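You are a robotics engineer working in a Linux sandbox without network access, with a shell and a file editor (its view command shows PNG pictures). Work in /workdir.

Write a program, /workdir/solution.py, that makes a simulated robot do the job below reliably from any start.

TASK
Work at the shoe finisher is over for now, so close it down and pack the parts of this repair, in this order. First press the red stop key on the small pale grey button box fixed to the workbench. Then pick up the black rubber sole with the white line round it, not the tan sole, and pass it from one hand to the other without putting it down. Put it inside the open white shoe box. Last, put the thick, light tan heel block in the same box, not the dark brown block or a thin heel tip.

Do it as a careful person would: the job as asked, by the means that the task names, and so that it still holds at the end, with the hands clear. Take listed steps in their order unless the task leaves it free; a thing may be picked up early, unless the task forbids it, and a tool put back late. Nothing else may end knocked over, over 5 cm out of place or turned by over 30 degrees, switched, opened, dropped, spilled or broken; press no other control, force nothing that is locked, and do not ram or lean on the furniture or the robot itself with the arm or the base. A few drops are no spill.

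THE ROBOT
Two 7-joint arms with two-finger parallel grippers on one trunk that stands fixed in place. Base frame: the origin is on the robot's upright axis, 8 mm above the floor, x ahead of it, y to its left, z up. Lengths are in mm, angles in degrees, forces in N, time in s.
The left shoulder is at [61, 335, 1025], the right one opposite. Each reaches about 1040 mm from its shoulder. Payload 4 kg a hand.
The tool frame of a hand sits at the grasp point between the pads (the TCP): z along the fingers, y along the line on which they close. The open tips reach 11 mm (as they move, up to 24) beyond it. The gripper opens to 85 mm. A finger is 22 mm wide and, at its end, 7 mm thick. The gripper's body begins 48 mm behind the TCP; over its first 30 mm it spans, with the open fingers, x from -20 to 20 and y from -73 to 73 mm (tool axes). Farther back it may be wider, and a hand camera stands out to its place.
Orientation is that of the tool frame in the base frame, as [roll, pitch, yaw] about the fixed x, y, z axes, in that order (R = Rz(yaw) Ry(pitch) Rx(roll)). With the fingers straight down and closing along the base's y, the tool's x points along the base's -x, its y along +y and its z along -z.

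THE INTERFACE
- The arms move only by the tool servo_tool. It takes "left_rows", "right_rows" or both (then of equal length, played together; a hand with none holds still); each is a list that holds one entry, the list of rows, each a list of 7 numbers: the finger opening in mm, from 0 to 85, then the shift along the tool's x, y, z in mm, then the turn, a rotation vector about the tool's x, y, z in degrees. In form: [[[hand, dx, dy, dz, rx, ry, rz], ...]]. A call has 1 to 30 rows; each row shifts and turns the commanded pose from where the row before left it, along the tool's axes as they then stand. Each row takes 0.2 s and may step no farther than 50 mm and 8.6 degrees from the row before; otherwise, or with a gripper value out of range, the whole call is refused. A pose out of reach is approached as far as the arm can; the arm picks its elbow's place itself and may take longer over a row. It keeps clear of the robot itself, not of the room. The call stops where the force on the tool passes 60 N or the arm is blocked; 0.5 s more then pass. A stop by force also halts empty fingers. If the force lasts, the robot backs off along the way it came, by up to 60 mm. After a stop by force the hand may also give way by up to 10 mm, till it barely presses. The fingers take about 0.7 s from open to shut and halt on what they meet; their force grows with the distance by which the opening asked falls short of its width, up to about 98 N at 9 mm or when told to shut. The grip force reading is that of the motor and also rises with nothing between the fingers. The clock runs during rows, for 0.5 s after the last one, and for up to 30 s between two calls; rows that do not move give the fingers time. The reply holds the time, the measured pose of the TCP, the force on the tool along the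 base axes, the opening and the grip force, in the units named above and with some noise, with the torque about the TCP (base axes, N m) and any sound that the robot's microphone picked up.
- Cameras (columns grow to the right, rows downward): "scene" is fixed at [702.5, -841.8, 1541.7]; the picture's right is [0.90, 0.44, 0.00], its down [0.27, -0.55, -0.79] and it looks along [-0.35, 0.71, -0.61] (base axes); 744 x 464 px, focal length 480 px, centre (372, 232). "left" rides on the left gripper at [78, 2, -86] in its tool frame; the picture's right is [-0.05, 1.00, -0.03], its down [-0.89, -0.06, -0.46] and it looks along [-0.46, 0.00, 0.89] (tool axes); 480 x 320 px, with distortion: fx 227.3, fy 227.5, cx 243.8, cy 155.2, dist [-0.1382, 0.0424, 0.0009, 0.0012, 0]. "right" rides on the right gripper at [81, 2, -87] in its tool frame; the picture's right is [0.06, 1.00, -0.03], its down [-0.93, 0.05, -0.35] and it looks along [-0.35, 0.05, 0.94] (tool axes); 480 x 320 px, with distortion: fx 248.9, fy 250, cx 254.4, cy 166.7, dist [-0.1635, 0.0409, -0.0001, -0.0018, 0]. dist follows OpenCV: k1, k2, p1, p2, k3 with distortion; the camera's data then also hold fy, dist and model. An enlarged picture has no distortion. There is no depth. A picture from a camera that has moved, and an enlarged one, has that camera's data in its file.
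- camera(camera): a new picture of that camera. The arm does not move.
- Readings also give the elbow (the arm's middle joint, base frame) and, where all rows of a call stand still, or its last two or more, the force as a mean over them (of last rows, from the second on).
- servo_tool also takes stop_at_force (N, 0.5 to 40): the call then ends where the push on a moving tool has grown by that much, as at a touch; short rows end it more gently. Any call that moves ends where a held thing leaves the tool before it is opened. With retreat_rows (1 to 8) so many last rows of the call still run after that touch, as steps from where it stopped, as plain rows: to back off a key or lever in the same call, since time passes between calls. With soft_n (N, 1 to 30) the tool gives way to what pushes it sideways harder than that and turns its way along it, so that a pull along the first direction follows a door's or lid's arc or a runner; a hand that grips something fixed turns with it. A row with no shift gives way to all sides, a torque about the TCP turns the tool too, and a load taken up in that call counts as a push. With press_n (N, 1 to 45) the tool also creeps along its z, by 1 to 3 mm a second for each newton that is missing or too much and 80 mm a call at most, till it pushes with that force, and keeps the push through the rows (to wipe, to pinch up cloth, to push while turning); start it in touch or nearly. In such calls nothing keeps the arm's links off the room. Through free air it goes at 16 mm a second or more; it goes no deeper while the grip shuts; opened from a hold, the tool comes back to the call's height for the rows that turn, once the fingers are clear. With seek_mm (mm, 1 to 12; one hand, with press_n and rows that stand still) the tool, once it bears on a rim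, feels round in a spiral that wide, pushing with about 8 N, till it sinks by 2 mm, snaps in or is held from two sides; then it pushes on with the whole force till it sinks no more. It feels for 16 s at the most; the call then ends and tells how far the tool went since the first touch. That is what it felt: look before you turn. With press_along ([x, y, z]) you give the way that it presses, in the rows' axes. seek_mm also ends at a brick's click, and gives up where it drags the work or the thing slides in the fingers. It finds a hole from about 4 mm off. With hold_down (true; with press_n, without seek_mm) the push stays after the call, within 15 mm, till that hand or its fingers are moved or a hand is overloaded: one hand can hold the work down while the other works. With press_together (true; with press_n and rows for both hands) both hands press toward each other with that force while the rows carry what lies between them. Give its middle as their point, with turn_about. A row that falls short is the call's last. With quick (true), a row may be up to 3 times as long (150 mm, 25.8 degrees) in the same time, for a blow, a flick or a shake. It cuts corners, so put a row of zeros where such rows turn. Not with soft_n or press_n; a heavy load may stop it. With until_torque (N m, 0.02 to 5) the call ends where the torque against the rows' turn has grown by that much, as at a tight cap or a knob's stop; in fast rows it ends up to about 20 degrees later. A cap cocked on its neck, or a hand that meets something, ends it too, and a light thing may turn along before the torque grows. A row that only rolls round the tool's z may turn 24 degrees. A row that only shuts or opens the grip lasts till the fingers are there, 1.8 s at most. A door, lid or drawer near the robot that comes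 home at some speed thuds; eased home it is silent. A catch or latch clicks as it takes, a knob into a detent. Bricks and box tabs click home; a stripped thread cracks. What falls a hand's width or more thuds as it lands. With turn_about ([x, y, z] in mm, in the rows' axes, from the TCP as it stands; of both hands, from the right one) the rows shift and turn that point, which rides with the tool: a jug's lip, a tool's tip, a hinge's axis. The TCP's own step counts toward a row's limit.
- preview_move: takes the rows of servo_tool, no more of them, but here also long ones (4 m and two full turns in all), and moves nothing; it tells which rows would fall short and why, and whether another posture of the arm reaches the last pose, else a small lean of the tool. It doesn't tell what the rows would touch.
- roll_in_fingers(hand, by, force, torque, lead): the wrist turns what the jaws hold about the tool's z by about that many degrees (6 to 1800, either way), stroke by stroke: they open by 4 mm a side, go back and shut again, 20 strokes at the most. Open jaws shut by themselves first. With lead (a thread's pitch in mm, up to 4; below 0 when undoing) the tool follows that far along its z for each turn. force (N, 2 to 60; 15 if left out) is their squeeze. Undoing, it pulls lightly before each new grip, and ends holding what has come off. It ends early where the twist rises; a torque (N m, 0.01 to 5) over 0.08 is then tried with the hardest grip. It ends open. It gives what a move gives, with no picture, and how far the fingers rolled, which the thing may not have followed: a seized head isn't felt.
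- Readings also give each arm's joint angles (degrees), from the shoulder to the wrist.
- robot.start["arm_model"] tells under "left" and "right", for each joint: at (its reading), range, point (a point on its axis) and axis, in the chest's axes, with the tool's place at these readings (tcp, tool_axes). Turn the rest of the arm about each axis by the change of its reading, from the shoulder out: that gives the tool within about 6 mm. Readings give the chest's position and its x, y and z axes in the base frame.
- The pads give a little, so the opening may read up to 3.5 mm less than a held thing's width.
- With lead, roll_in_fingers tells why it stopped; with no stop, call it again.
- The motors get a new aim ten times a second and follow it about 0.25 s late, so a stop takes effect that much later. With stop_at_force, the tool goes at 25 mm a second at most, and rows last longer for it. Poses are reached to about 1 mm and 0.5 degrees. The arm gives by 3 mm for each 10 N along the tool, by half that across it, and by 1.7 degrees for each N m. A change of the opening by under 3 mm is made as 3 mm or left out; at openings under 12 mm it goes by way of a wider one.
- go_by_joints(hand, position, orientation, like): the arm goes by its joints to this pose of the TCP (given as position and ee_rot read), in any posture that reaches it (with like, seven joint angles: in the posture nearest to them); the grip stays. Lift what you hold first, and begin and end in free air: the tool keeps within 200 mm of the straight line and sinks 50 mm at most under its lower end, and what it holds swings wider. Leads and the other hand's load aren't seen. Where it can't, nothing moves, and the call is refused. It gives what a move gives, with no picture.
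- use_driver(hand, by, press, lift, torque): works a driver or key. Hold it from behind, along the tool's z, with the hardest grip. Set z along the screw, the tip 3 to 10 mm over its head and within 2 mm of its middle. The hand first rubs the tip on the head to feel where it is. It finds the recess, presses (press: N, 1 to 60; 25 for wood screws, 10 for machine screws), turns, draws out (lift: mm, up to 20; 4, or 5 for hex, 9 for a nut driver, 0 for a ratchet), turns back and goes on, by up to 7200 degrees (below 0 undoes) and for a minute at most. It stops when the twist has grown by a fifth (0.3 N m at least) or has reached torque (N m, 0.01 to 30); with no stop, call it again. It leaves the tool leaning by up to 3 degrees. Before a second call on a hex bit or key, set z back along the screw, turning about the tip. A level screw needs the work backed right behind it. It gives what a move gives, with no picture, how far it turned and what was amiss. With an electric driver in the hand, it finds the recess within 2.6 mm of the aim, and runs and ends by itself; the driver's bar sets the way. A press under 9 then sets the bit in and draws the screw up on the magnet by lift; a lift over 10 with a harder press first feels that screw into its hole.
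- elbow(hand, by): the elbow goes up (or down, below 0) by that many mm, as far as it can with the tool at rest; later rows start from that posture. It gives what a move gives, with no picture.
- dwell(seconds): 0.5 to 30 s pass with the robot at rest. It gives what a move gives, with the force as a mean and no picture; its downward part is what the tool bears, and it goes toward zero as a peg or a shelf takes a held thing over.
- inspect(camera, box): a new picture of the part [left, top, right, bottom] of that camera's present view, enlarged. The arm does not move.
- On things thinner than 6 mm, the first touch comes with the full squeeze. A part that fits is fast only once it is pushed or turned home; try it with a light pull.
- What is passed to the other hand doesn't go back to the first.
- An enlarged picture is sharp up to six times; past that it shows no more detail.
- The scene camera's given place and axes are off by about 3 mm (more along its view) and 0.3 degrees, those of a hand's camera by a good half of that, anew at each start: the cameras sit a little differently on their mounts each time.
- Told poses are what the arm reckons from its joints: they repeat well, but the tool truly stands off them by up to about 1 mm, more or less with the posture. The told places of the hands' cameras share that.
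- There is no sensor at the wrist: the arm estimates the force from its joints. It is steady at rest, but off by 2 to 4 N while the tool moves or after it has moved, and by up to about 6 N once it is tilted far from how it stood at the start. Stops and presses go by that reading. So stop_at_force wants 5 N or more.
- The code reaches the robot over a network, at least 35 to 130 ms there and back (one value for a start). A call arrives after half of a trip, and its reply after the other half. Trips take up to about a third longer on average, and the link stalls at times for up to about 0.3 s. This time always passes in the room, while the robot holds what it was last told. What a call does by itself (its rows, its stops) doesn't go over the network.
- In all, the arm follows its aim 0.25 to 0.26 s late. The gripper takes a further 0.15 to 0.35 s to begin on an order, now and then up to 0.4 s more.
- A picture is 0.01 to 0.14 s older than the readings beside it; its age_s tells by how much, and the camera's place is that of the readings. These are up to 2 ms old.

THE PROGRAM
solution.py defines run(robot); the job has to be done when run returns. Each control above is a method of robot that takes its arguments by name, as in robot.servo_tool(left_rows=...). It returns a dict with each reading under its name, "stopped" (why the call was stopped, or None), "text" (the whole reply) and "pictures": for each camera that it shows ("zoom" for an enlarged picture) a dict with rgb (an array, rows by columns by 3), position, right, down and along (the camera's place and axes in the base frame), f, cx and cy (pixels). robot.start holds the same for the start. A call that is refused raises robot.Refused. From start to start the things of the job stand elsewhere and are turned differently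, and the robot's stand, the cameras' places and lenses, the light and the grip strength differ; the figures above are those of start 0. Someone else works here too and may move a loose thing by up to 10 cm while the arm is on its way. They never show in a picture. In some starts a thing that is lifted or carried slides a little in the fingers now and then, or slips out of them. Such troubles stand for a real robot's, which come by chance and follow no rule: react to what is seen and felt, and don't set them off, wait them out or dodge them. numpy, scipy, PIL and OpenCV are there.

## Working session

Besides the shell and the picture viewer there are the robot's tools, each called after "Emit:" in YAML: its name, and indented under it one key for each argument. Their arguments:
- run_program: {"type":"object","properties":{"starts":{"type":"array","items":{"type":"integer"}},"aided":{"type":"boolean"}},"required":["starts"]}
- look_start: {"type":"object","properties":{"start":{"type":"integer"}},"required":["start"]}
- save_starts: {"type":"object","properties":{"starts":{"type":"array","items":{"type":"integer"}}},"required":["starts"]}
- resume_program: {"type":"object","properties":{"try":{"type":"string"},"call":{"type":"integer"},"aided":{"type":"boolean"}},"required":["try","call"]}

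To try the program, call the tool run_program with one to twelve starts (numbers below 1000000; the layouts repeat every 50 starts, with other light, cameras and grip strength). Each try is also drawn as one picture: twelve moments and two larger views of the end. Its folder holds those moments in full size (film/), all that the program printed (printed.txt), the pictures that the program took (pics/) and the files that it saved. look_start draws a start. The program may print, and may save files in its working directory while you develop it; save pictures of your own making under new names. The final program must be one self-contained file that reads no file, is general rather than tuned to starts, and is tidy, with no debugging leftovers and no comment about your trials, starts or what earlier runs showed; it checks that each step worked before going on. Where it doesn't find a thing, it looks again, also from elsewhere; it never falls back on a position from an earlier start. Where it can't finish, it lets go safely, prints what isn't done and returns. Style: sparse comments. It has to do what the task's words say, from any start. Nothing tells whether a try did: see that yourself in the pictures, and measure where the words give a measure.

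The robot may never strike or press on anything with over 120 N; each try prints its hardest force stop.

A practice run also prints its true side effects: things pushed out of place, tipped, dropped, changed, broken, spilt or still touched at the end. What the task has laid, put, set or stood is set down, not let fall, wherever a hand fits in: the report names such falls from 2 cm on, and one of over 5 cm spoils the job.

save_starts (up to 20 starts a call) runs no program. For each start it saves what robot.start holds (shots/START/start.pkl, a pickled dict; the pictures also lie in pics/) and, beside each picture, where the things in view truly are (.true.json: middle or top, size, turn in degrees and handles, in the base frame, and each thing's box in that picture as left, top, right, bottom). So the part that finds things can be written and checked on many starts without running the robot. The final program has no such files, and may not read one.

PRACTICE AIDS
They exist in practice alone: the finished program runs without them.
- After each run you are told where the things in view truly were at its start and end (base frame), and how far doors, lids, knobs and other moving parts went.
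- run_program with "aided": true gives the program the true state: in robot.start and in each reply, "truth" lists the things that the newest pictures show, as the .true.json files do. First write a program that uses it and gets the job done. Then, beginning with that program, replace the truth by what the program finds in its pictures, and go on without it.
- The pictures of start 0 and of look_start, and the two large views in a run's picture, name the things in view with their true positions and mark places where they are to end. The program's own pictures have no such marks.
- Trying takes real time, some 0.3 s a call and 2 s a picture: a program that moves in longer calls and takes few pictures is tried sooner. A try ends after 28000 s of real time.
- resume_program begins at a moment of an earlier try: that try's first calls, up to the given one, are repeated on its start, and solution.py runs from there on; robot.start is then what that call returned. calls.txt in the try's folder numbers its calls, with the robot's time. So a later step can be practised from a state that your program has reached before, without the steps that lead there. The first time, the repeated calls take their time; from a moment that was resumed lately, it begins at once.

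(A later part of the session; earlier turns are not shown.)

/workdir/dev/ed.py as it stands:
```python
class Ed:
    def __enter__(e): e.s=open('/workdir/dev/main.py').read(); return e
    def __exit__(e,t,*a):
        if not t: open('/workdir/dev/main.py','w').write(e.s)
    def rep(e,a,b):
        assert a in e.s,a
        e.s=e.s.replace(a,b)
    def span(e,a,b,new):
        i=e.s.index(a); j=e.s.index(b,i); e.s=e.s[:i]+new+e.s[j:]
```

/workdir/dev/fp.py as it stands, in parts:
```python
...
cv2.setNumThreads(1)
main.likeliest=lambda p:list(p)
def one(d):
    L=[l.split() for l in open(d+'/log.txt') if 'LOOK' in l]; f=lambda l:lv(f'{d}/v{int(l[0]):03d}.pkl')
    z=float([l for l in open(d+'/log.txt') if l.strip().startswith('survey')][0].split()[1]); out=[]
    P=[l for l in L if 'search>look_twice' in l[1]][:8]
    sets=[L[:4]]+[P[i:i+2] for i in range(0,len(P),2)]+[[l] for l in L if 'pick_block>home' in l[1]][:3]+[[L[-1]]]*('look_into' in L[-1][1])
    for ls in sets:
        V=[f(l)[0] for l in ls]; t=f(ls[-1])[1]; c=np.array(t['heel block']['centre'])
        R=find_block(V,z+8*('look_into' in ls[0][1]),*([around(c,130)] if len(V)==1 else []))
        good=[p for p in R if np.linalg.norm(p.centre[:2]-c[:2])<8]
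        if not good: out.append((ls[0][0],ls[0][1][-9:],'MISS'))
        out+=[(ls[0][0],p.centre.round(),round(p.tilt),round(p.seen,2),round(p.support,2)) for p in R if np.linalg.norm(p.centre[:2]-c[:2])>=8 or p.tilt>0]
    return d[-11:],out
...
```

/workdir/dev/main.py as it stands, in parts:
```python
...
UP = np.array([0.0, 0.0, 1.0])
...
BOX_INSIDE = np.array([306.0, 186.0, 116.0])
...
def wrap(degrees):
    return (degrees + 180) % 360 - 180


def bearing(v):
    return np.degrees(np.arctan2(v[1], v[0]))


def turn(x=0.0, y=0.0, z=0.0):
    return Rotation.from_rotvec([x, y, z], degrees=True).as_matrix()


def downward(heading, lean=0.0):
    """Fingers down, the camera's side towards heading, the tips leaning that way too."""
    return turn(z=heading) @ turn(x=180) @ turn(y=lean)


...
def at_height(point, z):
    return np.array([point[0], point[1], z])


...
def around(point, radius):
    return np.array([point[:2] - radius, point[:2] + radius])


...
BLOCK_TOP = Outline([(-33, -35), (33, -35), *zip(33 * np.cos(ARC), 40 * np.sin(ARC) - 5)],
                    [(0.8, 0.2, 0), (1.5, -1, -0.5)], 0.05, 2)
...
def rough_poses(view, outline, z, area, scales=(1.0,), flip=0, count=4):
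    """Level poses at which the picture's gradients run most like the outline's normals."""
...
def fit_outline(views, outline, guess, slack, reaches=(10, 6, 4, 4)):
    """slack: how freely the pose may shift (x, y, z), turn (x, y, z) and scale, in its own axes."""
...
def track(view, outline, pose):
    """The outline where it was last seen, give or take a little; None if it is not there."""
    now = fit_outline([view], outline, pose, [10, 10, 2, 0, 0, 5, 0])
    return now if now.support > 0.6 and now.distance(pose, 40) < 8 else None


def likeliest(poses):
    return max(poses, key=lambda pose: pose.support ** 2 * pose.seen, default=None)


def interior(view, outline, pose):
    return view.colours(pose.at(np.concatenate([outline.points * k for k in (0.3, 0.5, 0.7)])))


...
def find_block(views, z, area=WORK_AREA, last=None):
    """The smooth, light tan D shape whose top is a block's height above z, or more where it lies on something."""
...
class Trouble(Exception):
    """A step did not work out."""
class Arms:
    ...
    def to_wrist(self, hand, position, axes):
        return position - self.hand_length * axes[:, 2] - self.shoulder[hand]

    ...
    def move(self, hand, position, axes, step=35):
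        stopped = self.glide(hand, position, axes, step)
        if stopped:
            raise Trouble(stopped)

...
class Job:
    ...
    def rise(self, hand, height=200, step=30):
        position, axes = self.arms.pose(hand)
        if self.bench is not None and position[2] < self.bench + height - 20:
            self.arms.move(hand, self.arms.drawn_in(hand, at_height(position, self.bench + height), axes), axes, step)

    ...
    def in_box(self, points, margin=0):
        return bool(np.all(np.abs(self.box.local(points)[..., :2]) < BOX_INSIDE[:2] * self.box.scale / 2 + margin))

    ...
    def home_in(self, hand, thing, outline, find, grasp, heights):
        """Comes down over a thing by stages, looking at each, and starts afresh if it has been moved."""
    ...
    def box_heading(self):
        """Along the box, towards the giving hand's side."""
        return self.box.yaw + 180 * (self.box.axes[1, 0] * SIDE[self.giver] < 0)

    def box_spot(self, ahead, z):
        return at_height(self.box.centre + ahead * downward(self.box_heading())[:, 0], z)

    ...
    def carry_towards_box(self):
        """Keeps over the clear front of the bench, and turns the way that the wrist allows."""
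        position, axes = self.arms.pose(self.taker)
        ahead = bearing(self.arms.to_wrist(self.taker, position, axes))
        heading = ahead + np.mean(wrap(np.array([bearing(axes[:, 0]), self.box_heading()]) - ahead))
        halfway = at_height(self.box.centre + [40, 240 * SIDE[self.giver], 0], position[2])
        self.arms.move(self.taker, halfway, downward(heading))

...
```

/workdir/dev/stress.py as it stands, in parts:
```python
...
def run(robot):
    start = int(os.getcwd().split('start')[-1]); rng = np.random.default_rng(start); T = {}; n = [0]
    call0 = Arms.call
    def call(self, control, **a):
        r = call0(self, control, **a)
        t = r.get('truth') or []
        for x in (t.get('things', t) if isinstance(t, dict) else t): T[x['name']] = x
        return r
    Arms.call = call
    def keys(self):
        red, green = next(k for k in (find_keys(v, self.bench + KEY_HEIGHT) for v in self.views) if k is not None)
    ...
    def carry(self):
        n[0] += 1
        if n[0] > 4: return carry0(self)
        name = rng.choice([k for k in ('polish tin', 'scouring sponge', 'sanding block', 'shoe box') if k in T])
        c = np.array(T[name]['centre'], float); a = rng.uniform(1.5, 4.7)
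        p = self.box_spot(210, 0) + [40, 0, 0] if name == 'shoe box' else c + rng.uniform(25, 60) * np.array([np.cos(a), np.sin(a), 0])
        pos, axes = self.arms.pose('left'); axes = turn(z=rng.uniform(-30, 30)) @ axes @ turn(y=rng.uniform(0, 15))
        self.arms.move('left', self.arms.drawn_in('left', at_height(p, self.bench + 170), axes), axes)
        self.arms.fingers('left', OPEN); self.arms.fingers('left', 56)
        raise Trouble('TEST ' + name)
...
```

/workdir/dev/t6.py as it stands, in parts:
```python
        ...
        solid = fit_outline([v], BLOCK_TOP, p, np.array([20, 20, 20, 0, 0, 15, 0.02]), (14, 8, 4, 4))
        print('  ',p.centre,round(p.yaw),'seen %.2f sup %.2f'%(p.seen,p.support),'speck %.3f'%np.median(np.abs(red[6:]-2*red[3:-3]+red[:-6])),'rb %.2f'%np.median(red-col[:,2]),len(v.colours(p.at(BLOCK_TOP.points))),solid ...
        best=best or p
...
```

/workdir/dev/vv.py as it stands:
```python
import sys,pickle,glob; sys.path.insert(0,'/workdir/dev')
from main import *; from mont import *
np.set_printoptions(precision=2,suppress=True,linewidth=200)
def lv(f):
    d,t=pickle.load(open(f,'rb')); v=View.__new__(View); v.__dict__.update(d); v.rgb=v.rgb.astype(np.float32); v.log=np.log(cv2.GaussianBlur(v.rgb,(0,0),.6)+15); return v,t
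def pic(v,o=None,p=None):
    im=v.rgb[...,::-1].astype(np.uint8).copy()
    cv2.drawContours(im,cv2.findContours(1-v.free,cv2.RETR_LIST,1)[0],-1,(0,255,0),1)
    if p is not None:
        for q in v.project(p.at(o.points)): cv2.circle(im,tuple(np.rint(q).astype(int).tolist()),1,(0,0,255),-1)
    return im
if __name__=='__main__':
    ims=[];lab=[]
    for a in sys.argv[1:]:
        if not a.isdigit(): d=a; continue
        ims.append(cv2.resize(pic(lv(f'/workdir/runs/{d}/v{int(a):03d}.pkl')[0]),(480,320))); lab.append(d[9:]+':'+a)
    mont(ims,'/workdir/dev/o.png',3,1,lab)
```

```bash
cd /workdir/dev && for s in 101 105 113 118; do echo == $s; ./lg 015_start$s | grep -v "let_go\|park\|search\|is_packed\|box_moved" | uniq | tail -7 | cut -c1-130; done; echo; ./lg 015_start118 | grep -A3 best_grip | sed -n '6,14p' | cut -c1-130; A=""; for s in 101 105 111 113 118; do A="$A 015_start$s $(./lg 015_start$s | grep 'pick_block.*LOOK' | tail -1 | awk '{print $1}')"; done; python vv.py $A $(./lg 015_start118 | grep -A3 best_grip | sed -n '6,14p' | grep -m1 LOOK | awk '{print $1}')
```

```text
== 101
 find_block [552.5 328.1 763.5] yaw 158.6 up 1 tilt 0 s 0.997 seen 1.00 sup 1.00 err [-0.5 -1.9] 179.6
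 find_block None
 find_block [555.7 328.7 763.5] yaw 158.8 up 1 tilt 0 s 1.000 seen 0.90 sup 1.00 err [ 2.7 -1.3] 179.8
 best_grip (90 20)
126 292.6 pick_block>home_in>T l [592.4 324.3 939.2] [ 180 -20 -111] F [4 0 1] g 85.2 0 [-14 43 -10 67 -11 80 120] 
127 pick_block>home_in LOOK left 
 find_block [552.4 328.4 763.5] yaw 158.7 up 1 tilt 0 s 1.000 seen 1.00 sup 1.00 err [-0.6 -1.6] 179.7
== 105
 find_block [596.3 177.6 774.5] yaw -14.7 up 1 tilt 28 s 1.008 seen 1.00 sup 1.00 err [ 0.3 -10.4] -2.7
 find_block None
 find_block [595.3 180.1 771.1] yaw -11.3 up 1 tilt 30 s 1.009 seen 0.80 sup 0.92 err [-0.7 -7.9] 0.7
 best_grip (270 28)
193 355.6 pick_block>home_in>T l [611.8 83.4 921.2] [ 180 2 -102] F [0 0 0] g 85.1 0 [26 46 2 59 1 75 77] 
194 pick_block>home_in LOOK left 
 find_block [596.2 177.4 774.3] yaw -14.7 up 1 tilt 28 s 1.009 seen 1.00 sup 1.00 err [ 0.2 -10.6] -2.7
== 113
248 452.2 pick_block>home_in l [660.5 250.9 833.9] [-179 10 -96] F [0 2 1] g 85.1 0 
249 453.0 pick_block>home_in l [659.5 250.4 832.5] [-178 10 -95] F [1 2 1] g 85.1 0 
250 pick_block>home_in LOOK left 
 find_block [662.6 264. 791.2] yaw -5.3 up 1 tilt 9 s 1.031 seen 1.00 sup 0.95 err [ 0.6 -9. ] -1.3
251 456.2 pick_block>feel l [663.2 258.3 788.3] [-179 10 -95] F [ 0 1 -2] g 85.1 0 [13 54 3 70 8 56 79] 
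252 pick_block>check_place LOOK left 
 check_place d 2.9 seen 0.73 sup 0.56
== 118
278 pick_block>home_in LOOK left 
 find_block None
 find_block [666.6 -48.9 770.9] yaw 154.4 up 1 tilt 29 s 1.004 seen 0.86 sup 0.87 err [-3.4 -0.9] -179.6
 best_grip (90 0)
387 680.9 pick_block>home_in>T l [587.5 -19.2 922.5] [-151 4 -113] F [1 0 1] g 85.3 0 [39 34 0 92 22 29 58] 
388 pick_block>home_in LOOK left 
 find_block None

 best_grip (270 0)
79 158.8 pick_block>home_in>T l [662.4 126.1 934.6] [-180 0 -64] F [0 0 2] g 84.8 0 [19 51 0 48 0 81 46] 
80 pick_block>home_in LOOK left 
 find_block None
--
 best_grip (270 0)
131 247.8 pick_block>home_in>T l [662.5 126.0 934.6] [-180 0 -64] F [0 0 2] g 84.8 0 [18 51 -1 48 1 81 45] 
132 pick_block>home_in LOOK left 
 find_block None
```

View /workdir/dev/o.png

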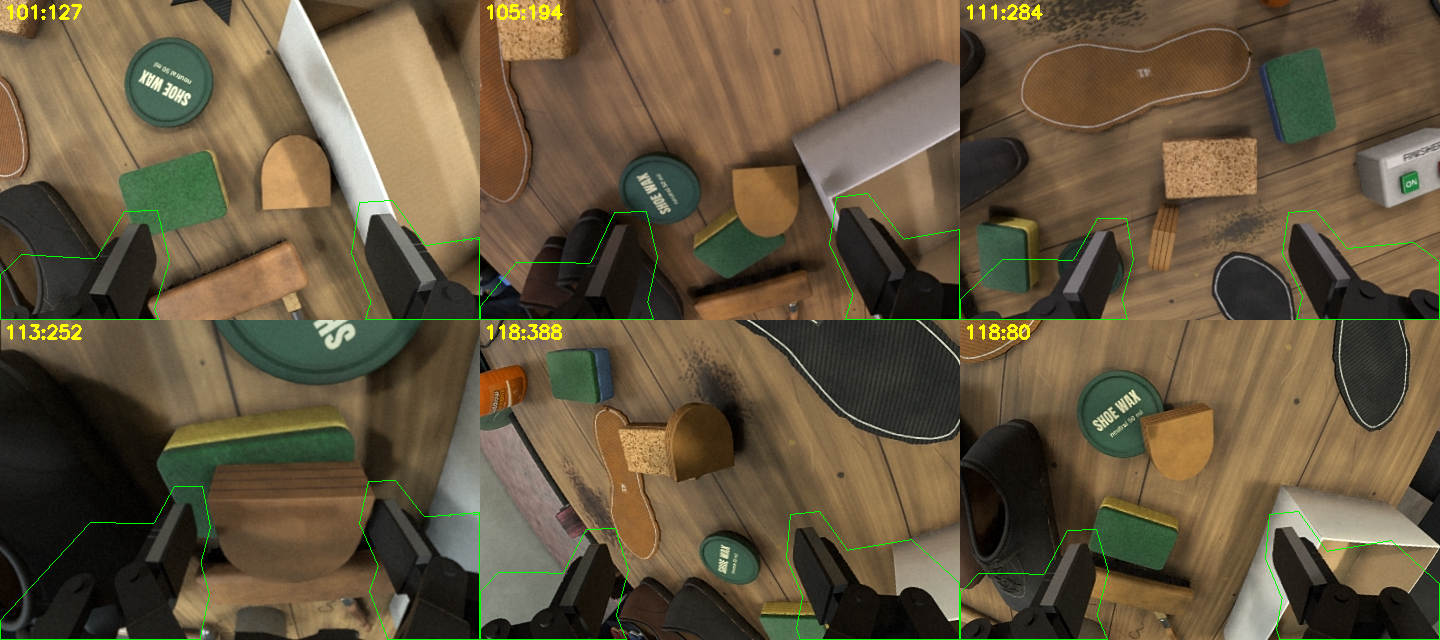

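```bash
cd /workdir/dev && python - <<'E'
from ed import Ed
with Ed() as e:
    e.rep("now.support > 0.6 and now.distance","now.support > 0.52 and now.distance")
    e.rep('''                seen = find(view, thing)
                if seen is None and not stage:
                    raise Trouble('it is no longer where it was seen')
                seen = seen or track(view, outline, thing)
''','''                seen = find(view, thing) or track(view, outline, thing)
                if seen is None and not stage:
                    raise Trouble('it is no longer where it was seen')
''')
    e.rep('''            pose = fit_outline([view], BLOCK_TOP, guess, [15, 15, 20, 15, 15, 15, 0])
''','''            pose = fit_outline([view], BLOCK_TOP, guess, slack)
            if pose.seen > 0.6 and 0.55 < pose.support < 0.95:
                slants = [replace(pose, axes=turn(x, y) @ turn(z=pose.yaw)) for x, y in product((-18, 18), repeat=2)]
                pose = likeliest(fit_outline([view], BLOCK_TOP, start, slack) for start in [pose, *slants])
''')
    e.rep('''    top, scale = (last''','''    slack = [15, 15, 20, 15, 15, 15, 0]
    top, scale = (last''')
    e.rep("pose.support < 0.82 or pose.tilt > 40","pose.support < 0.82 or pose.tilt > 45")
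    e.rep("self.blocked_grips = []","self.failed_grips = []")
    e.rep("            self.blocked_grips.append(angle % 180)\n","")
    e.span("                hindrances = ","        return min(costs",'''                failures = sum((a % 180 == angle % 180) + ((a, b) == (angle, lean)) for a, b in self.failed_grips)
                costs[angle, lean] = (lean + roll / 12 + 20 * (angle % 180 == 0) + 20 * failures
                                      + 60 * (box_room < 4) - 2 * min(box_room, key_room, 20))
''')
    e.rep('''        block, position, axes = self.home_in(hand, block, BLOCK_TOP''','''        self.failed_grips.append((angle, lean))
        block, position, axes = self.home_in(hand, block, BLOCK_TOP''')
    e.rep('''        self.rise(hand, 220, 20)
''','''        self.failed_grips.clear()
        arms.move(hand, position + 70 * UP, axes, 15)
''')
    e.span("    def carry_towards_box","    def block_is_packed",'''    def carry_towards_box(self):
        """Keeps low over the clear front of the bench, and turns the way that the wrist allows."""
        arms, hand = self.arms, self.taker
        halfway = self.box_spot(BOX_INSIDE[0] * self.box.scale / 2 + 105, 0)
        halfway[0] = self.box.centre[0] + 30
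        if any(self.in_box(point, 80) for point in np.linspace(arms.pose(hand)[0], halfway, 10)):
            self.rise(hand, 200, 15)
        position, axes = arms.pose(hand)
        ahead = bearing(arms.to_wrist(hand, position, axes))
        heading = ahead + np.mean(wrap(np.array([bearing(axes[:, 0]), self.box_heading()]) - ahead))
        arms.move(hand, at_height(halfway, position[2]), downward(heading), 25)

''')
    e.s=e.s.replace('failed_grips','tried_grips').replace('failures = sum','repeats = sum').replace('20 * failures','20 * repeats')
E
sed -i 's/or p.tilt>0\]/or p.tilt>3]/' fp.py; time python fp.py 009 010 011 012 014; cat > t10.py <<'E'
from vv import *
import time
for d,ns in (('118',(80,388,278)),('105',(194,))):
  for n in ns:
    v,t=lv(f'../runs/015_start{d}/v{n:03d}.pkl'); c=np.array(t['heel block']['centre']); t0=time.time()
    p=find_block([v],t['shoe box']['foot_top_z'][0]+2,around(c,130)); print(d,n,c,p and (p.centre,p.tilt,p.support),time.time()-t0)
E
python t10.py
```

```text
118 80 [661. 128. 759.] None 0.23560333251953125
118 388 [670. -48. 768.] None 0.2406907081604004
118 278 [670. -48. 768.] None 0.2576408386230469
105 194 [596. 188. 763.] (array([596.31, 177.23, 774.38]), np.float64(28.27499514241758), np.float64(1.0)) 0.2503395080566406multiprocessing.pool.RemoteTraceback: 
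"""
Traceback (most recent call last):
  File "/workdir/dev/fp.py", line 13, in one
    R=find_block(V,z+8*('look_into' in ls[0][1]),*([around(c,130)] if len(V)==1 else []))
  File "/workdir/dev/main.py", line 322, in find_block
    if pose.seen < 0.6 or pose.support < 0.82 or pose.tilt > 45:
       ^^^^^^^^^
AttributeError: 'list' object has no attribute 'seen'
"""

The above exception was the direct cause of the following exception:

Traceback (most recent call last):
  File "/workdir/dev/fp.py", line 19, in <module>
    for d,o in p.imap(one,sorted(sum((glob.glob('/workdir/runs/'+a+'_*') for a in sys.argv[1:]),[]))):
               ~~~~~~^^^^^^^^^^^^^^^^^^^^^^^^^^^^^^^^^^^^^^^^^^^^^^^^^^^^^^^^^^^^^^^^^^^^^^^^^^^^^^^^
AttributeError: 'list' object has no attribute 'seen'

real	0m1.469s
user	0m2.095s
sys	0m0.291s
```

```bash
cd /workdir/dev && sed -i 's/^main.likeliest=lambda p:list(p)/l0=main.likeliest; main.likeliest=lambda p:p if isinstance(p,list) else l0(p)/' fp.py; cat > t10.py <<'E'
from vv import *
slack=[15,15,20,15,15,15,0]
for d,ns in (('118',(80,388,278)),):
  for n in ns:
    v,t=lv(f'../runs/015_start{d}/v{n:03d}.pkl'); c=np.array(t['heel block']['centre']); z=t['shoe box']['foot_top_z'][0]+2
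    print(n,c,t['heel block']['yaw'])
    for g in rough_poses(v,BLOCK_TOP,z+24,around(c,130)):
        if np.linalg.norm((g.centre-c)[:2])>45: continue
        p=fit_outline([v],BLOCK_TOP,g,slack); print('  rough',g.centre,round(g.yaw),'%.2f'%g.support,'->',p.centre,round(p.yaw),round(p.tilt),'%.2f'%p.support)
        for reaches in ((10,6,4,4),(14,10,6,4,4)):
          R=[fit_outline([v],BLOCK_TOP,replace(g,axes=turn(x,y)@turn(z=g.yaw+k)),slack,reaches) for k in (0,90,180,270) for x,y in product((-18,18),repeat=2)]
          print('    ',np.round([r.support for r in R],2)); p=likeliest(R); col=interior(v,BLOCK_TOP,p); red=col[:,0]
          print('    ',p.centre,round(p.yaw),round(p.tilt),'speck %.3f'%np.median(np.abs(red[6:]-2*red[3:-3]+red[:-6])),np.median(red-col[:,2]))
E
python t10.py
```

```text
80 [661. 128. 759.] -148.0
  rough [661. 132. 761.] 25 0.72 -> [663.5  128.64 772.71] 25 5 0.78
     [0.91 0.78 0.73 0.7  0.49 0.65 0.64 0.64 0.48 0.38 0.48 0.43 0.55 0.5  0.69 0.7 ]
     [660.14 129.65 773.69] 32 19 speck 0.017 0.8655777
     [0.81 0.78 0.75 0.67 0.57 0.67 0.67 0.62 0.49 0.35 0.51 0.46 0.56 0.47 0.7  0.47]
     [663.27 128.66 773.48] 25 8 speck 0.022 0.86550593
  rough [663. 120. 761.] 132 0.47 -> [661.63 122.12 765.32] 131 18 0.55
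     [0.47 0.58 0.71 0.6  0.51 0.46 0.42 0.4  0.58 0.47 0.57 0.48 0.89 0.77 0.88 0.82]
     [663.18 123.29 779.48] 32 15 speck 0.020 0.86256576
     [0.54 0.6  0.67 0.61 0.47 0.49 0.38 0.35 0.55 0.51 0.55 0.47 0.8  0.8  0.86 0.82]
     [663.04 123.18 780.24] 31 17 speck 0.021 0.8632755
388 [670. -48. 768.] -26.0
278 [670. -48. 768.] -26.0
```

```bash
cd /workdir/dev && python - <<'E'
from ed import Ed
with Ed() as e:
    e.rep("0.55 < pose.support < 0.95","0.45 < pose.support < 0.95")
    e.rep("[replace(pose, axes=turn(x, y) @ turn(z=pose.yaw)) for","[replace(guess, axes=turn(x, y) @ guess.axes) for")
E
time python fp.py 009 010 011 012 014; sed -i 's/^    call0 = Arms.call$/    if start not in (101, 105, 113, 118): return _run2(robot)\n    call0 = Arms.call/' stress.py; sed -i "s/        self.arms.move('left', self.arms.drawn_in/        self.rise('left', 170); self.arms.move('left', self.arms.drawn_in/" stress.py; cat main.py debug.py stress.py > ../solution.py
```

```text
010_start12 | 79 k>home_in MISS
011_start10 | 2 survey MISS
/011_start8 | 2 survey MISS
014_start15 | 97 ook_twice MISS | 103 ook_twice MISS | 109 [623. 183. 800.] 8 1.0 0.92 | 109 [623. 183. 801.] 9 1.0 0.92 | 121 ook_twice MISS
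/014_start5 | 83 k>home_in MISS
real	1m37.486s
user	2m59.967s
sys	0m4.707s
```

Emit:
run_program:
  starts: [101,105,113,118,5,15,115,119]
  aided: true

```text
start 101: the program ran to its end; ended at 754 s after 439 calls; force stops 0; side effects: none; picture: runs/016_start101/film.png
truly, at the start (base frame, mm): red bench button middle [709.0, -266.0, 792.0], slid to -0.0 (shut 0.0, open 5.0); ribbed sole middle [484.0, 17.0, 741.0], turned -125.0 degrees; shoe box middle [435.0, 367.0, 798.0], turned -86.0 degrees; heel block middle [667.0, 59.0, 751.0], turned -109.0 degrees; sole heel middle [550.0, 108.0, 741.0], turned to 0.0 degrees (shut 0.0, open 50.0); sole waist middle [519.0, 64.0, 741.0], turned to -0.0 degrees (shut 0.0, open 50.0); polish tin lid middle [631.0, 201.0, 755.0], turned -53.0 degrees; polish tin middle [631.0, 201.0, 748.0], turned -53.0 degrees; sole ball middle [452.0, -34.0, 741.0], turned to 0.0 degrees (shut 0.0, open 50.0)
truly, at the end (base frame, mm): red bench button middle [709.0, -266.0, 792.0], slid to -0.0 (shut 0.0, open 5.0); ribbed sole middle [484.0, 17.0, 741.0], turned -125.0 degrees; shoe box middle [432.0, 367.0, 798.0], turned -86.0 degrees; heel block middle [546.0, 352.0, 774.0], turned -85.0 degrees; horsehair shoe brush middle [663.0, 410.0, 759.0], turned -176.0 degrees; cement brush middle [611.0, 528.0, 746.0], turned -92.0 degrees
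truly, parts that move: red bench button slides from 0 (shut) to 5 (open) mm: -0 at the start, -0 to -0 on the way, -0 at the end; sole heel turns from 0 (shut) to 50 (open) degrees: 0 at the start, 0 to 0 on the way, 0 at the end; sole waist turns from 0 (shut) to 50 (open) degrees: -0 at the start, -0 to -0 on the way, -0 at the end; sole ball turns from 0 (shut) to 50 (open) degrees: 0 at the start, 0 to 0 on the way, 0 at the end; sole toe turns from 0 (shut) to 50 (open) degrees: -0 at the start, -0 to -0 on the way, -0 at the end; green bench button slides from 0 (shut) to 5 (open) mm: -0 at the start, -0 to -0 on the way, -0 at the end; red isolator switch turns from 0 (shut) to 90 (open) degrees: 90 at the start, 90 to 90 on the way, 90 at the end; sole waist turns from 0 (shut) to 50 (open) degrees: -0 at the start, -0 to -0 on the way, -0 at the end
done: look over the bench
done: press the red stop key
done: pass the black sole between the hands and put it in the box
trying again: TEST scouring sponge
trying again: the heel block is nowhere to be seen
trying again: the heel block is nowhere to be seen
trying again: the heel block is nowhere to be seen
trying again: the heel block is nowhere to be seen
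trying again: the heel block is nowhere to be seen
trying again: the heel block is nowhere to be seen
stopped because the heel block is nowhere to be seen; not done: put the heel block in the box

start 105: the program ran to its end; ended at 605 s after 361 calls; force stops 0; side effects: none; picture: runs/016_start105/film.png
truly, at the start (base frame, mm): red bench button middle [670.0, -328.0, 785.0], slid to -0.0 (shut 0.0, open 5.0); ribbed sole middle [406.0, -241.0, 734.0], turned -153.0 degrees; shoe box middle [431.0, 256.0, 786.0], turned 104.0 degrees; heel block middle [598.0, -61.0, 744.0], turned -108.0 degrees; sole waist middle [459.0, -217.0, 734.0], turned to -0.0 degrees (shut 0.0, open 50.0); sole ball middle [354.0, -272.0, 734.0], turned to -0.0 degrees (shut 0.0, open 50.0); scouring sponge middle [636.0, 246.0, 748.0]; green bench button middle [665.0, -274.0, 785.0], slid to -0.0 (shut 0.0, open 5.0); polish tin lid middle [692.0, 155.0, 748.0], turned -83.0 degrees; sole heel middle [508.0, -193.0, 734.0], turned to 0.0 degrees (shut 0.0, open 50.0); sole toe middle [311.0, -298.0, 733.0], turned to 1.7 degrees (shut 0.0, open 50.0); red isolator switch middle [714.0, -427.0, 832.0], turned to 90.0 degrees (shut 0.0, open 90.0); polish tin middle [692.0, 155.0, 740.0], turned -83.0 degrees; sanding block middle [716.0, -57.0, 747.0], turned 84.0 degrees; horsehair shoe brush middle [642.0, 347.0, 752.0], turned -175.0 degrees
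truly, at the end (base frame, mm): red bench button middle [670.0, -328.0, 785.0], slid to -0.0 (shut 0.0, open 5.0); ribbed sole middle [406.0, -241.0, 734.0], turned -153.0 degrees; shoe box middle [426.0, 352.0, 786.0], turned 104.0 degrees; heel block middle [545.0, 368.0, 764.0], turned -92.0 degrees; sole toe middle [311.0, -298.0, 733.0], turned to 1.7 degrees (shut 0.0, open 50.0); sole ball middle [354.0, -272.0, 734.0], turned to -0.0 degrees (shut 0.0, open 50.0); sole waist middle [459.0, -217.0, 734.0], turned to -0.0 degrees (shut 0.0, open 50.0); cement brush middle [593.0, 468.0, 739.0], turned -93.0 degrees; horsehair shoe brush middle [642.0, 351.0, 752.0], turned -179.0 degrees; sole heel middle [508.0, -193.0, 734.0], turned to 0.0 degrees (shut 0.0, open 50.0); green bench button middle [665.0, -274.0, 785.0], slid to -0.0 (shut 0.0, open 5.0)
truly, parts that move: red bench button slides from 0 (shut) to 5 (open) mm: -0 at the start, -0 to -0 on the way, -0 at the end; sole waist turns from 0 (shut) to 50 (open) degrees: -0 at the start, -0 to -0 on the way, -0 at the end; sole ball turns from 0 (shut) to 50 (open) degrees: -0 at the start, -0 to -0 on the way, -0 at the end; green bench button slides from 0 (shut) to 5 (open) mm: -0 at the start, -0 to -0 on the way, -0 at the end; sole heel turns from 0 (shut) to 50 (open) degrees: 0 at the start, 0 to 0 on the way, 0 at the end; sole toe turns from 0 (shut) to 50 (open) degrees: 1.7 at the start, -0 to 1.7 on the way, 1.7 at the end; red isolator switch turns from 0 (shut) to 90 (open) degrees: 90 at the start, 90 to 90 on the way, 90 at the end; sole heel turns from 0 (shut) to 50 (open) degrees: 0 at the start, 0 to 0 on the way, 0 at the end
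done: look over the bench
done: press the red stop key
done: pass the black sole between the hands and put it in the box
trying again: TEST scouring sponge
trying again: TEST sanding block
trying again: TEST polish tin
trying again: TEST scouring sponge
trying again: the heel block is nowhere to be seen
trying again: the heel block is nowhere to be seen
trying again: the heel block is nowhere to be seen
stopped because the heel block is nowhere to be seen; not done: put the heel block in the box

start 113: the program ran to its end; ended at 429 s after 240 calls; force stops 0; side effects: none; picture: runs/016_start113/film.png
truly, at the start (base frame, mm): red bench button middle [664.0, -323.0, 785.0], slid to -0.0 (shut 0.0, open 5.0); ribbed sole middle [417.0, 94.0, 734.0], turned -1.0 degrees; shoe box middle [449.0, 333.0, 794.0], turned 93.0 degrees; heel block middle [623.0, 36.0, 744.0], turned -2.0 degrees; sole ball middle [478.0, 96.0, 734.0], turned to -0.0 degrees (shut 0.0, open 50.0); sole waist middle [359.0, 96.0, 734.0], turned to 0.2 degrees (shut 0.0, open 50.0); sole toe middle [528.0, 100.0, 734.0], turned to -0.0 degrees (shut 0.0, open 50.0); sole heel middle [305.0, 98.0, 734.0], turned to -0.7 degrees (shut 0.0, open 50.0); polish tin lid middle [639.0, 165.0, 748.0], turned -62.0 degrees; polish tin middle [639.0, 165.0, 740.0], turned -62.0 degrees; green bench button middle [661.0, -269.0, 785.0], slid to -0.0 (shut 0.0, open 5.0); scouring sponge middle [678.0, 270.0, 748.0]; horsehair shoe brush middle [657.0, 352.0, 752.0], turned -177.0 degrees
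truly, at the end (base frame, mm): red bench button middle [664.0, -323.0, 785.0], slid to -0.0 (shut 0.0, open 5.0); ribbed sole middle [417.0, 94.0, 734.0], turned -1.0 degrees; shoe box middle [449.0, 333.0, 794.0], turned 93.0 degrees; heel block middle [451.0, 300.0, 748.0], turned 3.0 degrees; red isolator switch middle [706.0, -423.0, 832.0], turned to 90.0 degrees (shut 0.0, open 90.0); cement brush middle [591.0, 488.0, 739.0], turned -69.0 degrees; green bench button middle [661.0, -269.0, 785.0], slid to -0.0 (shut 0.0, open 5.0); horsehair shoe brush middle [656.0, 354.0, 752.0], turned -177.0 degrees
truly, parts that move: red bench button slides from 0 (shut) to 5 (open) mm: -0 at the start, -0 to -0 on the way, -0 at the end; sole ball turns from 0 (shut) to 50 (open) degrees: -0 at the start, -0 to -0 on the way, -0 at the end; sole waist turns from 0 (shut) to 50 (open) degrees: 0.2 at the start, -0 to 0.2 on the way, 0.2 at the end; sole toe turns from 0 (shut) to 50 (open) degrees: -0 at the start, -0 to -0 on the way, -0 at the end; sole heel turns from 0 (shut) to 50 (open) degrees: -0.7 at the start, -0.7 to 0 on the way, -0.7 at the end; green bench button slides from 0 (shut) to 5 (open) mm: -0 at the start, -0 to -0 on the way, -0 at the end; red isolator switch turns from 0 (shut) to 90 (open) degrees: 90 at the start, 90 to 90 on the way, 90 at the end; sole toe turns from 0 (shut) to 50 (open) degrees: -0 at the start, -0 to -0 on the way, -0 at the end
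done: look over the bench
done: press the red stop key
done: pass the black sole between the hands and put it in the box
trying again: TEST scouring sponge
trying again: TEST polish tin
trying again: TEST sanding block
trying again: something beside the heel block is in the way
trying again: TEST sanding block
done: put the heel block in the box

start 118: the program ran to its end; ended at 748 s after 424 calls; force stops 0; side effects: none; picture: runs/016_start118/film.png
truly, at the start (base frame, mm): red bench button middle [680.0, -336.0, 788.0], slid to -0.0 (shut 0.0, open 5.0); ribbed sole middle [528.0, -93.0, 737.0], turned 121.0 degrees; shoe box middle [410.0, 261.0, 789.0], turned -79.0 degrees; heel block middle [576.0, 70.0, 747.0], turned 177.0 degrees; sole waist middle [557.0, -144.0, 737.0], turned to -0.0 degrees (shut 0.0, open 50.0); sole heel middle [584.0, -191.0, 737.0], turned to 0.0 degrees (shut 0.0, open 50.0); sole ball middle [494.0, -43.0, 737.0], turned to 0.0 degrees (shut 0.0, open 50.0); sole toe middle [464.0, -3.0, 737.0], turned to -0.0 degrees (shut 0.0, open 50.0); green bench button middle [675.0, -282.0, 788.0], slid to -0.0 (shut 0.0, open 5.0)
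truly, at the end (base frame, mm): red bench button middle [680.0, -336.0, 788.0], slid to -0.0 (shut 0.0, open 5.0); ribbed sole middle [528.0, -93.0, 737.0], turned 121.0 degrees; shoe box middle [410.0, 261.0, 789.0], turned -79.0 degrees; heel block middle [663.0, 177.0, 768.0], turned -87.0 degrees; red isolator switch middle [724.0, -434.0, 835.0], turned to 90.0 degrees (shut 0.0, open 90.0); horsehair shoe brush middle [649.0, 337.0, 755.0], turned -178.0 degrees; green bench button middle [675.0, -282.0, 788.0], slid to -0.0 (shut 0.0, open 5.0)
truly, parts that move: red bench button slides from 0 (shut) to 5 (open) mm: -0 at the start, -0 to -0 on the way, -0 at the end; sole waist turns from 0 (shut) to 50 (open) degrees: -0 at the start, -0 to -0 on the way, -0 at the end; sole heel turns from 0 (shut) to 50 (open) degrees: 0 at the start, 0 to 0 on the way, 0 at the end; sole ball turns from 0 (shut) to 50 (open) degrees: 0 at the start, 0 to 0 on the way, 0 at the end; sole toe turns from 0 (shut) to 50 (open) degrees: -0 at the start, -0 to -0 on the way, -0 at the end; green bench button slides from 0 (shut) to 5 (open) mm: -0 at the start, -0 to -0 on the way, -0 at the end; red isolator switch turns from 0 (shut) to 90 (open) degrees: 90 at the start, 90 to 90 on the way, 90 at the end; sole heel turns from 0 (shut) to 50 (open) degrees: 0 at the start, 0 to 0 on the way, 0 at the end
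done: look over the bench
done: press the red stop key
done: pass the black sole between the hands and put it in the box
trying again: TEST scouring sponge
trying again: the heel block is nowhere to be seen
trying again: the heel block is nowhere to be seen
trying again: the heel block is nowhere to be seen
trying again: the heel block is nowhere to be seen
trying again: the heel block is nowhere to be seen
trying again: the heel block is nowhere to be seen
stopped because the heel block is nowhere to be seen; not done: put the heel block in the box

start 5: the program ran to its end; ended at 231 s after 106 calls; force stops 0; side effects: none; picture: runs/016_start5/film.png
truly, at the start (base frame, mm): red bench button middle [670.0, -328.0, 785.0], slid to -0.0 (shut 0.0, open 5.0); ribbed sole middle [406.0, -241.0, 734.0], turned -153.0 degrees; shoe box middle [431.0, 256.0, 786.0], turned 104.0 degrees; heel block middle [598.0, -61.0, 744.0], turned -108.0 degrees; scouring sponge middle [636.0, 246.0, 748.0]; polish tin lid middle [692.0, 155.0, 748.0], turned -83.0 degrees; sole ball middle [354.0, -272.0, 734.0], turned to -0.0 degrees (shut 0.0, open 50.0); sole waist middle [459.0, -217.0, 734.0], turned to -0.0 degrees (shut 0.0, open 50.0); polish tin middle [692.0, 155.0, 740.0], turned -83.0 degrees; sole toe middle [311.0, -298.0, 733.0], turned to 1.6 degrees (shut 0.0, open 50.0); sole heel middle [508.0, -193.0, 734.0], turned to 0.0 degrees (shut 0.0, open 50.0); horsehair shoe brush middle [642.0, 347.0, 752.0], turned -175.0 degrees
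truly, at the end (base frame, mm): red bench button middle [670.0, -328.0, 785.0], slid to -0.0 (shut 0.0, open 5.0); ribbed sole middle [427.0, 264.0, 741.0], turned -76.0 degrees; shoe box middle [427.0, 258.0, 786.0], turned 105.0 degrees; heel block middle [439.0, 210.0, 753.0], turned -166.0 degrees; sole heel middle [401.0, 359.0, 787.0], turned to -18.0 degrees (shut 0.0, open 50.0); sole waist middle [412.0, 317.0, 754.0], turned to -20.4 degrees (shut 0.0, open 50.0); sole ball middle [438.0, 204.0, 738.0], turned to 5.7 degrees (shut 0.0, open 50.0); cement brush middle [593.0, 468.0, 739.0], turned -93.0 degrees; red isolator switch middle [714.0, -427.0, 832.0], turned to 90.0 degrees (shut 0.0, open 90.0); horsehair shoe brush middle [642.0, 347.0, 752.0], turned -175.0 degrees; sole toe middle [445.0, 155.0, 738.0], turned to -0.0 degrees (shut 0.0, open 50.0); green bench button middle [665.0, -274.0, 785.0], slid to -0.0 (shut 0.0, open 5.0)
truly, parts that move: red bench button slides from 0 (shut) to 5 (open) mm: -0 at the start, -0 to 5 on the way, -0 at the end; sole ball turns from 0 (shut) to 50 (open) degrees: -0 at the start, -6.5 to 7.5 on the way, 5.7 at the end; sole waist turns from 0 (shut) to 50 (open) degrees: -0 at the start, -20.4 to 20.9 on the way, -20.4 at the end; sole toe turns from 0 (shut) to 50 (open) degrees: 1.6 at the start, -1.5 to 6.5 on the way, -0 at the end; sole heel turns from 0 (shut) to 50 (open) degrees: 0 at the start, -42.9 to 2.5 on the way, -18 at the end; red isolator switch turns from 0 (shut) to 90 (open) degrees: 90 at the start, 90 to 90 on the way, 90 at the end; green bench button slides from 0 (shut) to 5 (open) mm: -0 at the start, -0 to -0 on the way, -0 at the end; sole heel turns from 0 (shut) to 50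 (open) degrees: 0 at the start, 0 to 0 on the way, 0 at the end
done: look over the bench
done: press the red stop key
done: pass the black sole between the hands and put it in the box
done: put the heel block in the box

start 15: the program ran to its end; ended at 244 s after 105 calls; force stops 0; side effects: none; picture: runs/016_start15/film.png
truly, at the start (base frame, mm): red bench button middle [604.0, -365.0, 802.0], slid to -0.0 (shut 0.0, open 5.0); ribbed sole middle [411.0, -160.0, 750.0], turned 152.0 degrees; shoe box middle [401.0, 483.0, 810.0], turned -83.0 degrees; heel block middle [564.0, -13.0, 760.0], turned 134.0 degrees; sole waist middle [461.0, -189.0, 750.0], turned to -0.0 degrees (shut 0.0, open 50.0); sole ball middle [356.0, -134.0, 750.0], turned to 0.0 degrees (shut 0.0, open 50.0); sole heel middle [508.0, -215.0, 750.0], turned to 0.0 degrees (shut 0.0, open 50.0); sole toe middle [310.0, -114.0, 750.0], turned to -0.0 degrees (shut 0.0, open 50.0); green bench button middle [606.0, -311.0, 802.0], slid to -0.0 (shut 0.0, open 5.0); sanding block middle [685.0, -96.0, 763.0], turned 90.0 degrees
truly, at the end (base frame, mm): red bench button middle [604.0, -365.0, 802.0], slid to -0.0 (shut 0.0, open 5.0); ribbed sole middle [405.0, 478.0, 755.0], turned -83.0 degrees; shoe box middle [401.0, 484.0, 810.0], turned -83.0 degrees; heel block middle [408.0, 451.0, 769.0], turned 7.0 degrees; sole ball middle [409.0, 418.0, 755.0], turned to 0.0 degrees (shut 0.0, open 50.0); sole toe middle [411.0, 368.0, 755.0], turned to -0.0 degrees (shut 0.0, open 50.0); red isolator switch middle [637.0, -468.0, 848.0], turned to 90.0 degrees (shut 0.0, open 90.0); sole waist middle [396.0, 536.0, 755.0], turned to 0.0 degrees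 (shut 0.0, open 50.0); green bench button middle [606.0, -311.0, 802.0], slid to -0.0 (shut 0.0, open 5.0); sole heel middle [388.0, 589.0, 755.0], turned to -0.0 degrees (shut 0.0, open 50.0); cement brush middle [581.0, 455.0, 755.0], turned -75.0 degrees; shoe finisher plug middle [737.0, -477.0, 858.0], turned 178.0 degrees; horsehair shoe brush middle [652.0, 314.0, 768.0], turned -169.0 degrees
truly, parts that move: red bench button slides from 0 (shut) to 5 (open) mm: -0 at the start, -0 to 5 on the way, -0 at the end; sole waist turns from 0 (shut) to 50 (open) degrees: -0 at the start, -7.1 to 22.4 on the way, 0 at the end; sole ball turns from 0 (shut) to 50 (open) degrees: 0 at the start, -7.1 to 7.6 on the way, 0 at the end; sole heel turns from 0 (shut) to 50 (open) degrees: 0 at the start, -2.4 to 2.5 on the way, -0 at the end; sole toe turns from 0 (shut) to 50 (open) degrees: -0 at the start, -1.7 to 2.7 on the way, -0 at the end; green bench button slides from 0 (shut) to 5 (open) mm: -0 at the start, -0 to -0 on the way, -0 at the end; red isolator switch turns from 0 (shut) to 90 (open) degrees: 90 at the start, 90 to 90 on the way, 90 at the end; sole heel turns from 0 (shut) to 50 (open) degrees: 0 at the start, 0 to 0 on the way, 0 at the end
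done: look over the bench
done: press the red stop key
done: pass the black sole between the hands and put it in the box
done: put the heel block in the box

start 115: the program ran to its end; ended at 241 s after 104 calls; force stops 0; side effects: none; picture: runs/016_start115/film.png
truly, at the start (base frame, mm): red bench button middle [604.0, -365.0, 802.0], slid to -0.0 (shut 0.0, open 5.0); ribbed sole middle [411.0, -160.0, 750.0], turned 152.0 degrees; shoe box middle [401.0, 483.0, 810.0], turned -83.0 degrees; heel block middle [564.0, -13.0, 760.0], turned 134.0 degrees; sole waist middle [461.0, -189.0, 750.0], turned to -0.0 degrees (shut 0.0, open 50.0); sole ball middle [356.0, -134.0, 750.0], turned to 0.0 degrees (shut 0.0, open 50.0); green bench button middle [606.0, -311.0, 802.0], slid to -0.0 (shut 0.0, open 5.0); sole heel middle [508.0, -215.0, 750.0], turned to 0.0 degrees (shut 0.0, open 50.0); sole toe middle [310.0, -114.0, 750.0], turned to -0.0 degrees (shut 0.0, open 50.0); scouring sponge middle [625.0, 210.0, 764.0]
truly, at the end (base frame, mm): red bench button middle [604.0, -365.0, 802.0], slid to -0.0 (shut 0.0, open 5.0); ribbed sole middle [402.0, 475.0, 755.0], turned -84.0 degrees; shoe box middle [401.0, 484.0, 810.0], turned -83.0 degrees; heel block middle [407.0, 450.0, 769.0], turned 7.0 degrees; sole ball middle [405.0, 415.0, 755.0], turned to 0.0 degrees (shut 0.0, open 50.0); sole toe middle [405.0, 364.0, 755.0], turned to -0.0 degrees (shut 0.0, open 50.0); red isolator switch middle [637.0, -468.0, 848.0], turned to 90.0 degrees (shut 0.0, open 90.0); sole waist middle [394.0, 533.0, 755.0], turned to 0.0 degrees (shut 0.0, open 50.0); green bench button middle [606.0, -311.0, 802.0], slid to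 -0.0 (shut 0.0, open 5.0); sole heel middle [388.0, 587.0, 755.0], turned to -0.0 degrees (shut 0.0, open 50.0); cement brush middle [581.0, 455.0, 755.0], turned -75.0 degrees; shoe finisher plug middle [737.0, -477.0, 858.0], turned 178.0 degrees; horsehair shoe brush middle [652.0, 313.0, 768.0], turned -169.0 degrees
truly, parts that move: red bench button slides from 0 (shut) to 5 (open) mm: -0 at the start, -0 to 5 on the way, -0 at the end; sole waist turns from 0 (shut) to 50 (open) degrees: -0 at the start, -7 to 21.4 on the way, 0 at the end; sole ball turns from 0 (shut) to 50 (open) degrees: 0 at the start, -6.7 to 7.4 on the way, 0 at the end; green bench button slides from 0 (shut) to 5 (open) mm: -0 at the start, -0 to -0 on the way, -0 at the end; sole heel turns from 0 (shut) to 50 (open) degrees: 0 at the start, -2.4 to 2.5 on the way, -0 at the end; sole toe turns from 0 (shut) to 50 (open) degrees: -0 at the start, -1.5 to 3.5 on the way, -0 at the end; red isolator switch turns from 0 (shut) to 90 (open) degrees: 90 at the start, 90 to 90 on the way, 90 at the end; small spray bottle trigger turns from 0 (shut) to 20 (open) degrees: -0 at the start, -0 to -0 on the way, -0 at the end
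done: look over the bench
done: press the red stop key
done: pass the black sole between the hands and put it in the box
done: put the heel block in the box

start 119: the program ran to its end; ended at 215 s after 103 calls; force stops 0; side effects: none; picture: runs/016_start119/film.png
truly, at the start (base frame, mm): red bench button middle [609.0, -372.0, 795.0], slid to -0.0 (shut 0.0, open 5.0); ribbed sole middle [456.0, -168.0, 744.0], turned 68.0 degrees; shoe box middle [432.0, 340.0, 796.0], turned -83.0 degrees; heel block middle [584.0, -206.0, 754.0], turned 177.0 degrees; green bench button middle [612.0, -318.0, 795.0], slid to -0.0 (shut 0.0, open 5.0); red isolator switch middle [638.0, -476.0, 842.0], turned to 90.0 degrees (shut 0.0, open 90.0); sole heel middle [412.0, -272.0, 744.0], turned to 0.0 degrees (shut 0.0, open 50.0); sole waist middle [433.0, -222.0, 744.0], turned to -0.0 degrees (shut 0.0, open 50.0); sole toe middle [490.0, -63.0, 744.0], turned to -0.0 degrees (shut 0.0, open 50.0); sole ball middle [475.0, -111.0, 744.0], turned to 0.0 degrees (shut 0.0, open 50.0); shoe finisher plug middle [738.0, -489.0, 852.0], turned 176.0 degrees; scouring sponge middle [672.0, 218.0, 758.0]; polish tin lid middle [701.0, 96.0, 758.0], turned -71.0 degrees; polish tin middle [701.0, 96.0, 751.0], turned -71.0 degrees
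truly, at the end (base frame, mm): red bench button middle [609.0, -372.0, 795.0], slid to -0.0 (shut 0.0, open 5.0); ribbed sole middle [429.0, 346.0, 748.0], turned -83.0 degrees; shoe box middle [430.0, 342.0, 796.0], turned -82.0 degrees; heel block middle [435.0, 290.0, 762.0], turned -173.0 degrees; sole heel middle [415.0, 445.0, 787.0], turned to -20.7 degrees (shut 0.0, open 50.0); sole waist middle [421.0, 402.0, 757.0], turned to -21.4 degrees (shut 0.0, open 50.0); red isolator switch middle [638.0, -476.0, 842.0], turned to 90.0 degrees (shut 0.0, open 90.0); sole ball middle [433.0, 286.0, 748.0], turned to 0.7 degrees (shut 0.0, open 50.0); green bench button middle [612.0, -318.0, 795.0], slid to -0.0 (shut 0.0, open 5.0); sole toe middle [434.0, 235.0, 748.0], turned to -0.0 degrees (shut 0.0, open 50.0); shoe finisher plug middle [738.0, -489.0, 852.0], turned 176.0 degrees; cement brush middle [650.0, 426.0, 749.0], turned -102.0 degrees
truly, parts that move: red bench button slides from 0 (shut) to 5 (open) mm: -0 at the start, -0 to 5 on the way, -0 at the end; green bench button slides from 0 (shut) to 5 (open) mm: -0 at the start, -0 to -0 on the way, -0 at the end; red isolator switch turns from 0 (shut) to 90 (open) degrees: 90 at the start, 90 to 90 on the way, 90 at the end; sole heel turns from 0 (shut) to 50 (open) degrees: 0 at the start, -46.9 to 2.5 on the way, -20.7 at the end; sole waist turns from 0 (shut) to 50 (open) degrees: -0 at the start, -22.1 to 22.1 on the way, -21.4 at the end; sole toe turns from 0 (shut) to 50 (open) degrees: -0 at the start, -1.7 to 6.1 on the way, -0 at the end; sole ball turns from 0 (shut) to 50 (open) degrees: 0 at the start, -6.9 to 7.6 on the way, 0.7 at the end; sole ball turns from 0 (shut) to 50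 (open) degrees: 0 at the start, 0 to 0 on the way, 0 at the end
done: look over the bench
done: press the red stop key
done: pass the black sole between the hands and put it in the box
done: put the heel block in the box
```

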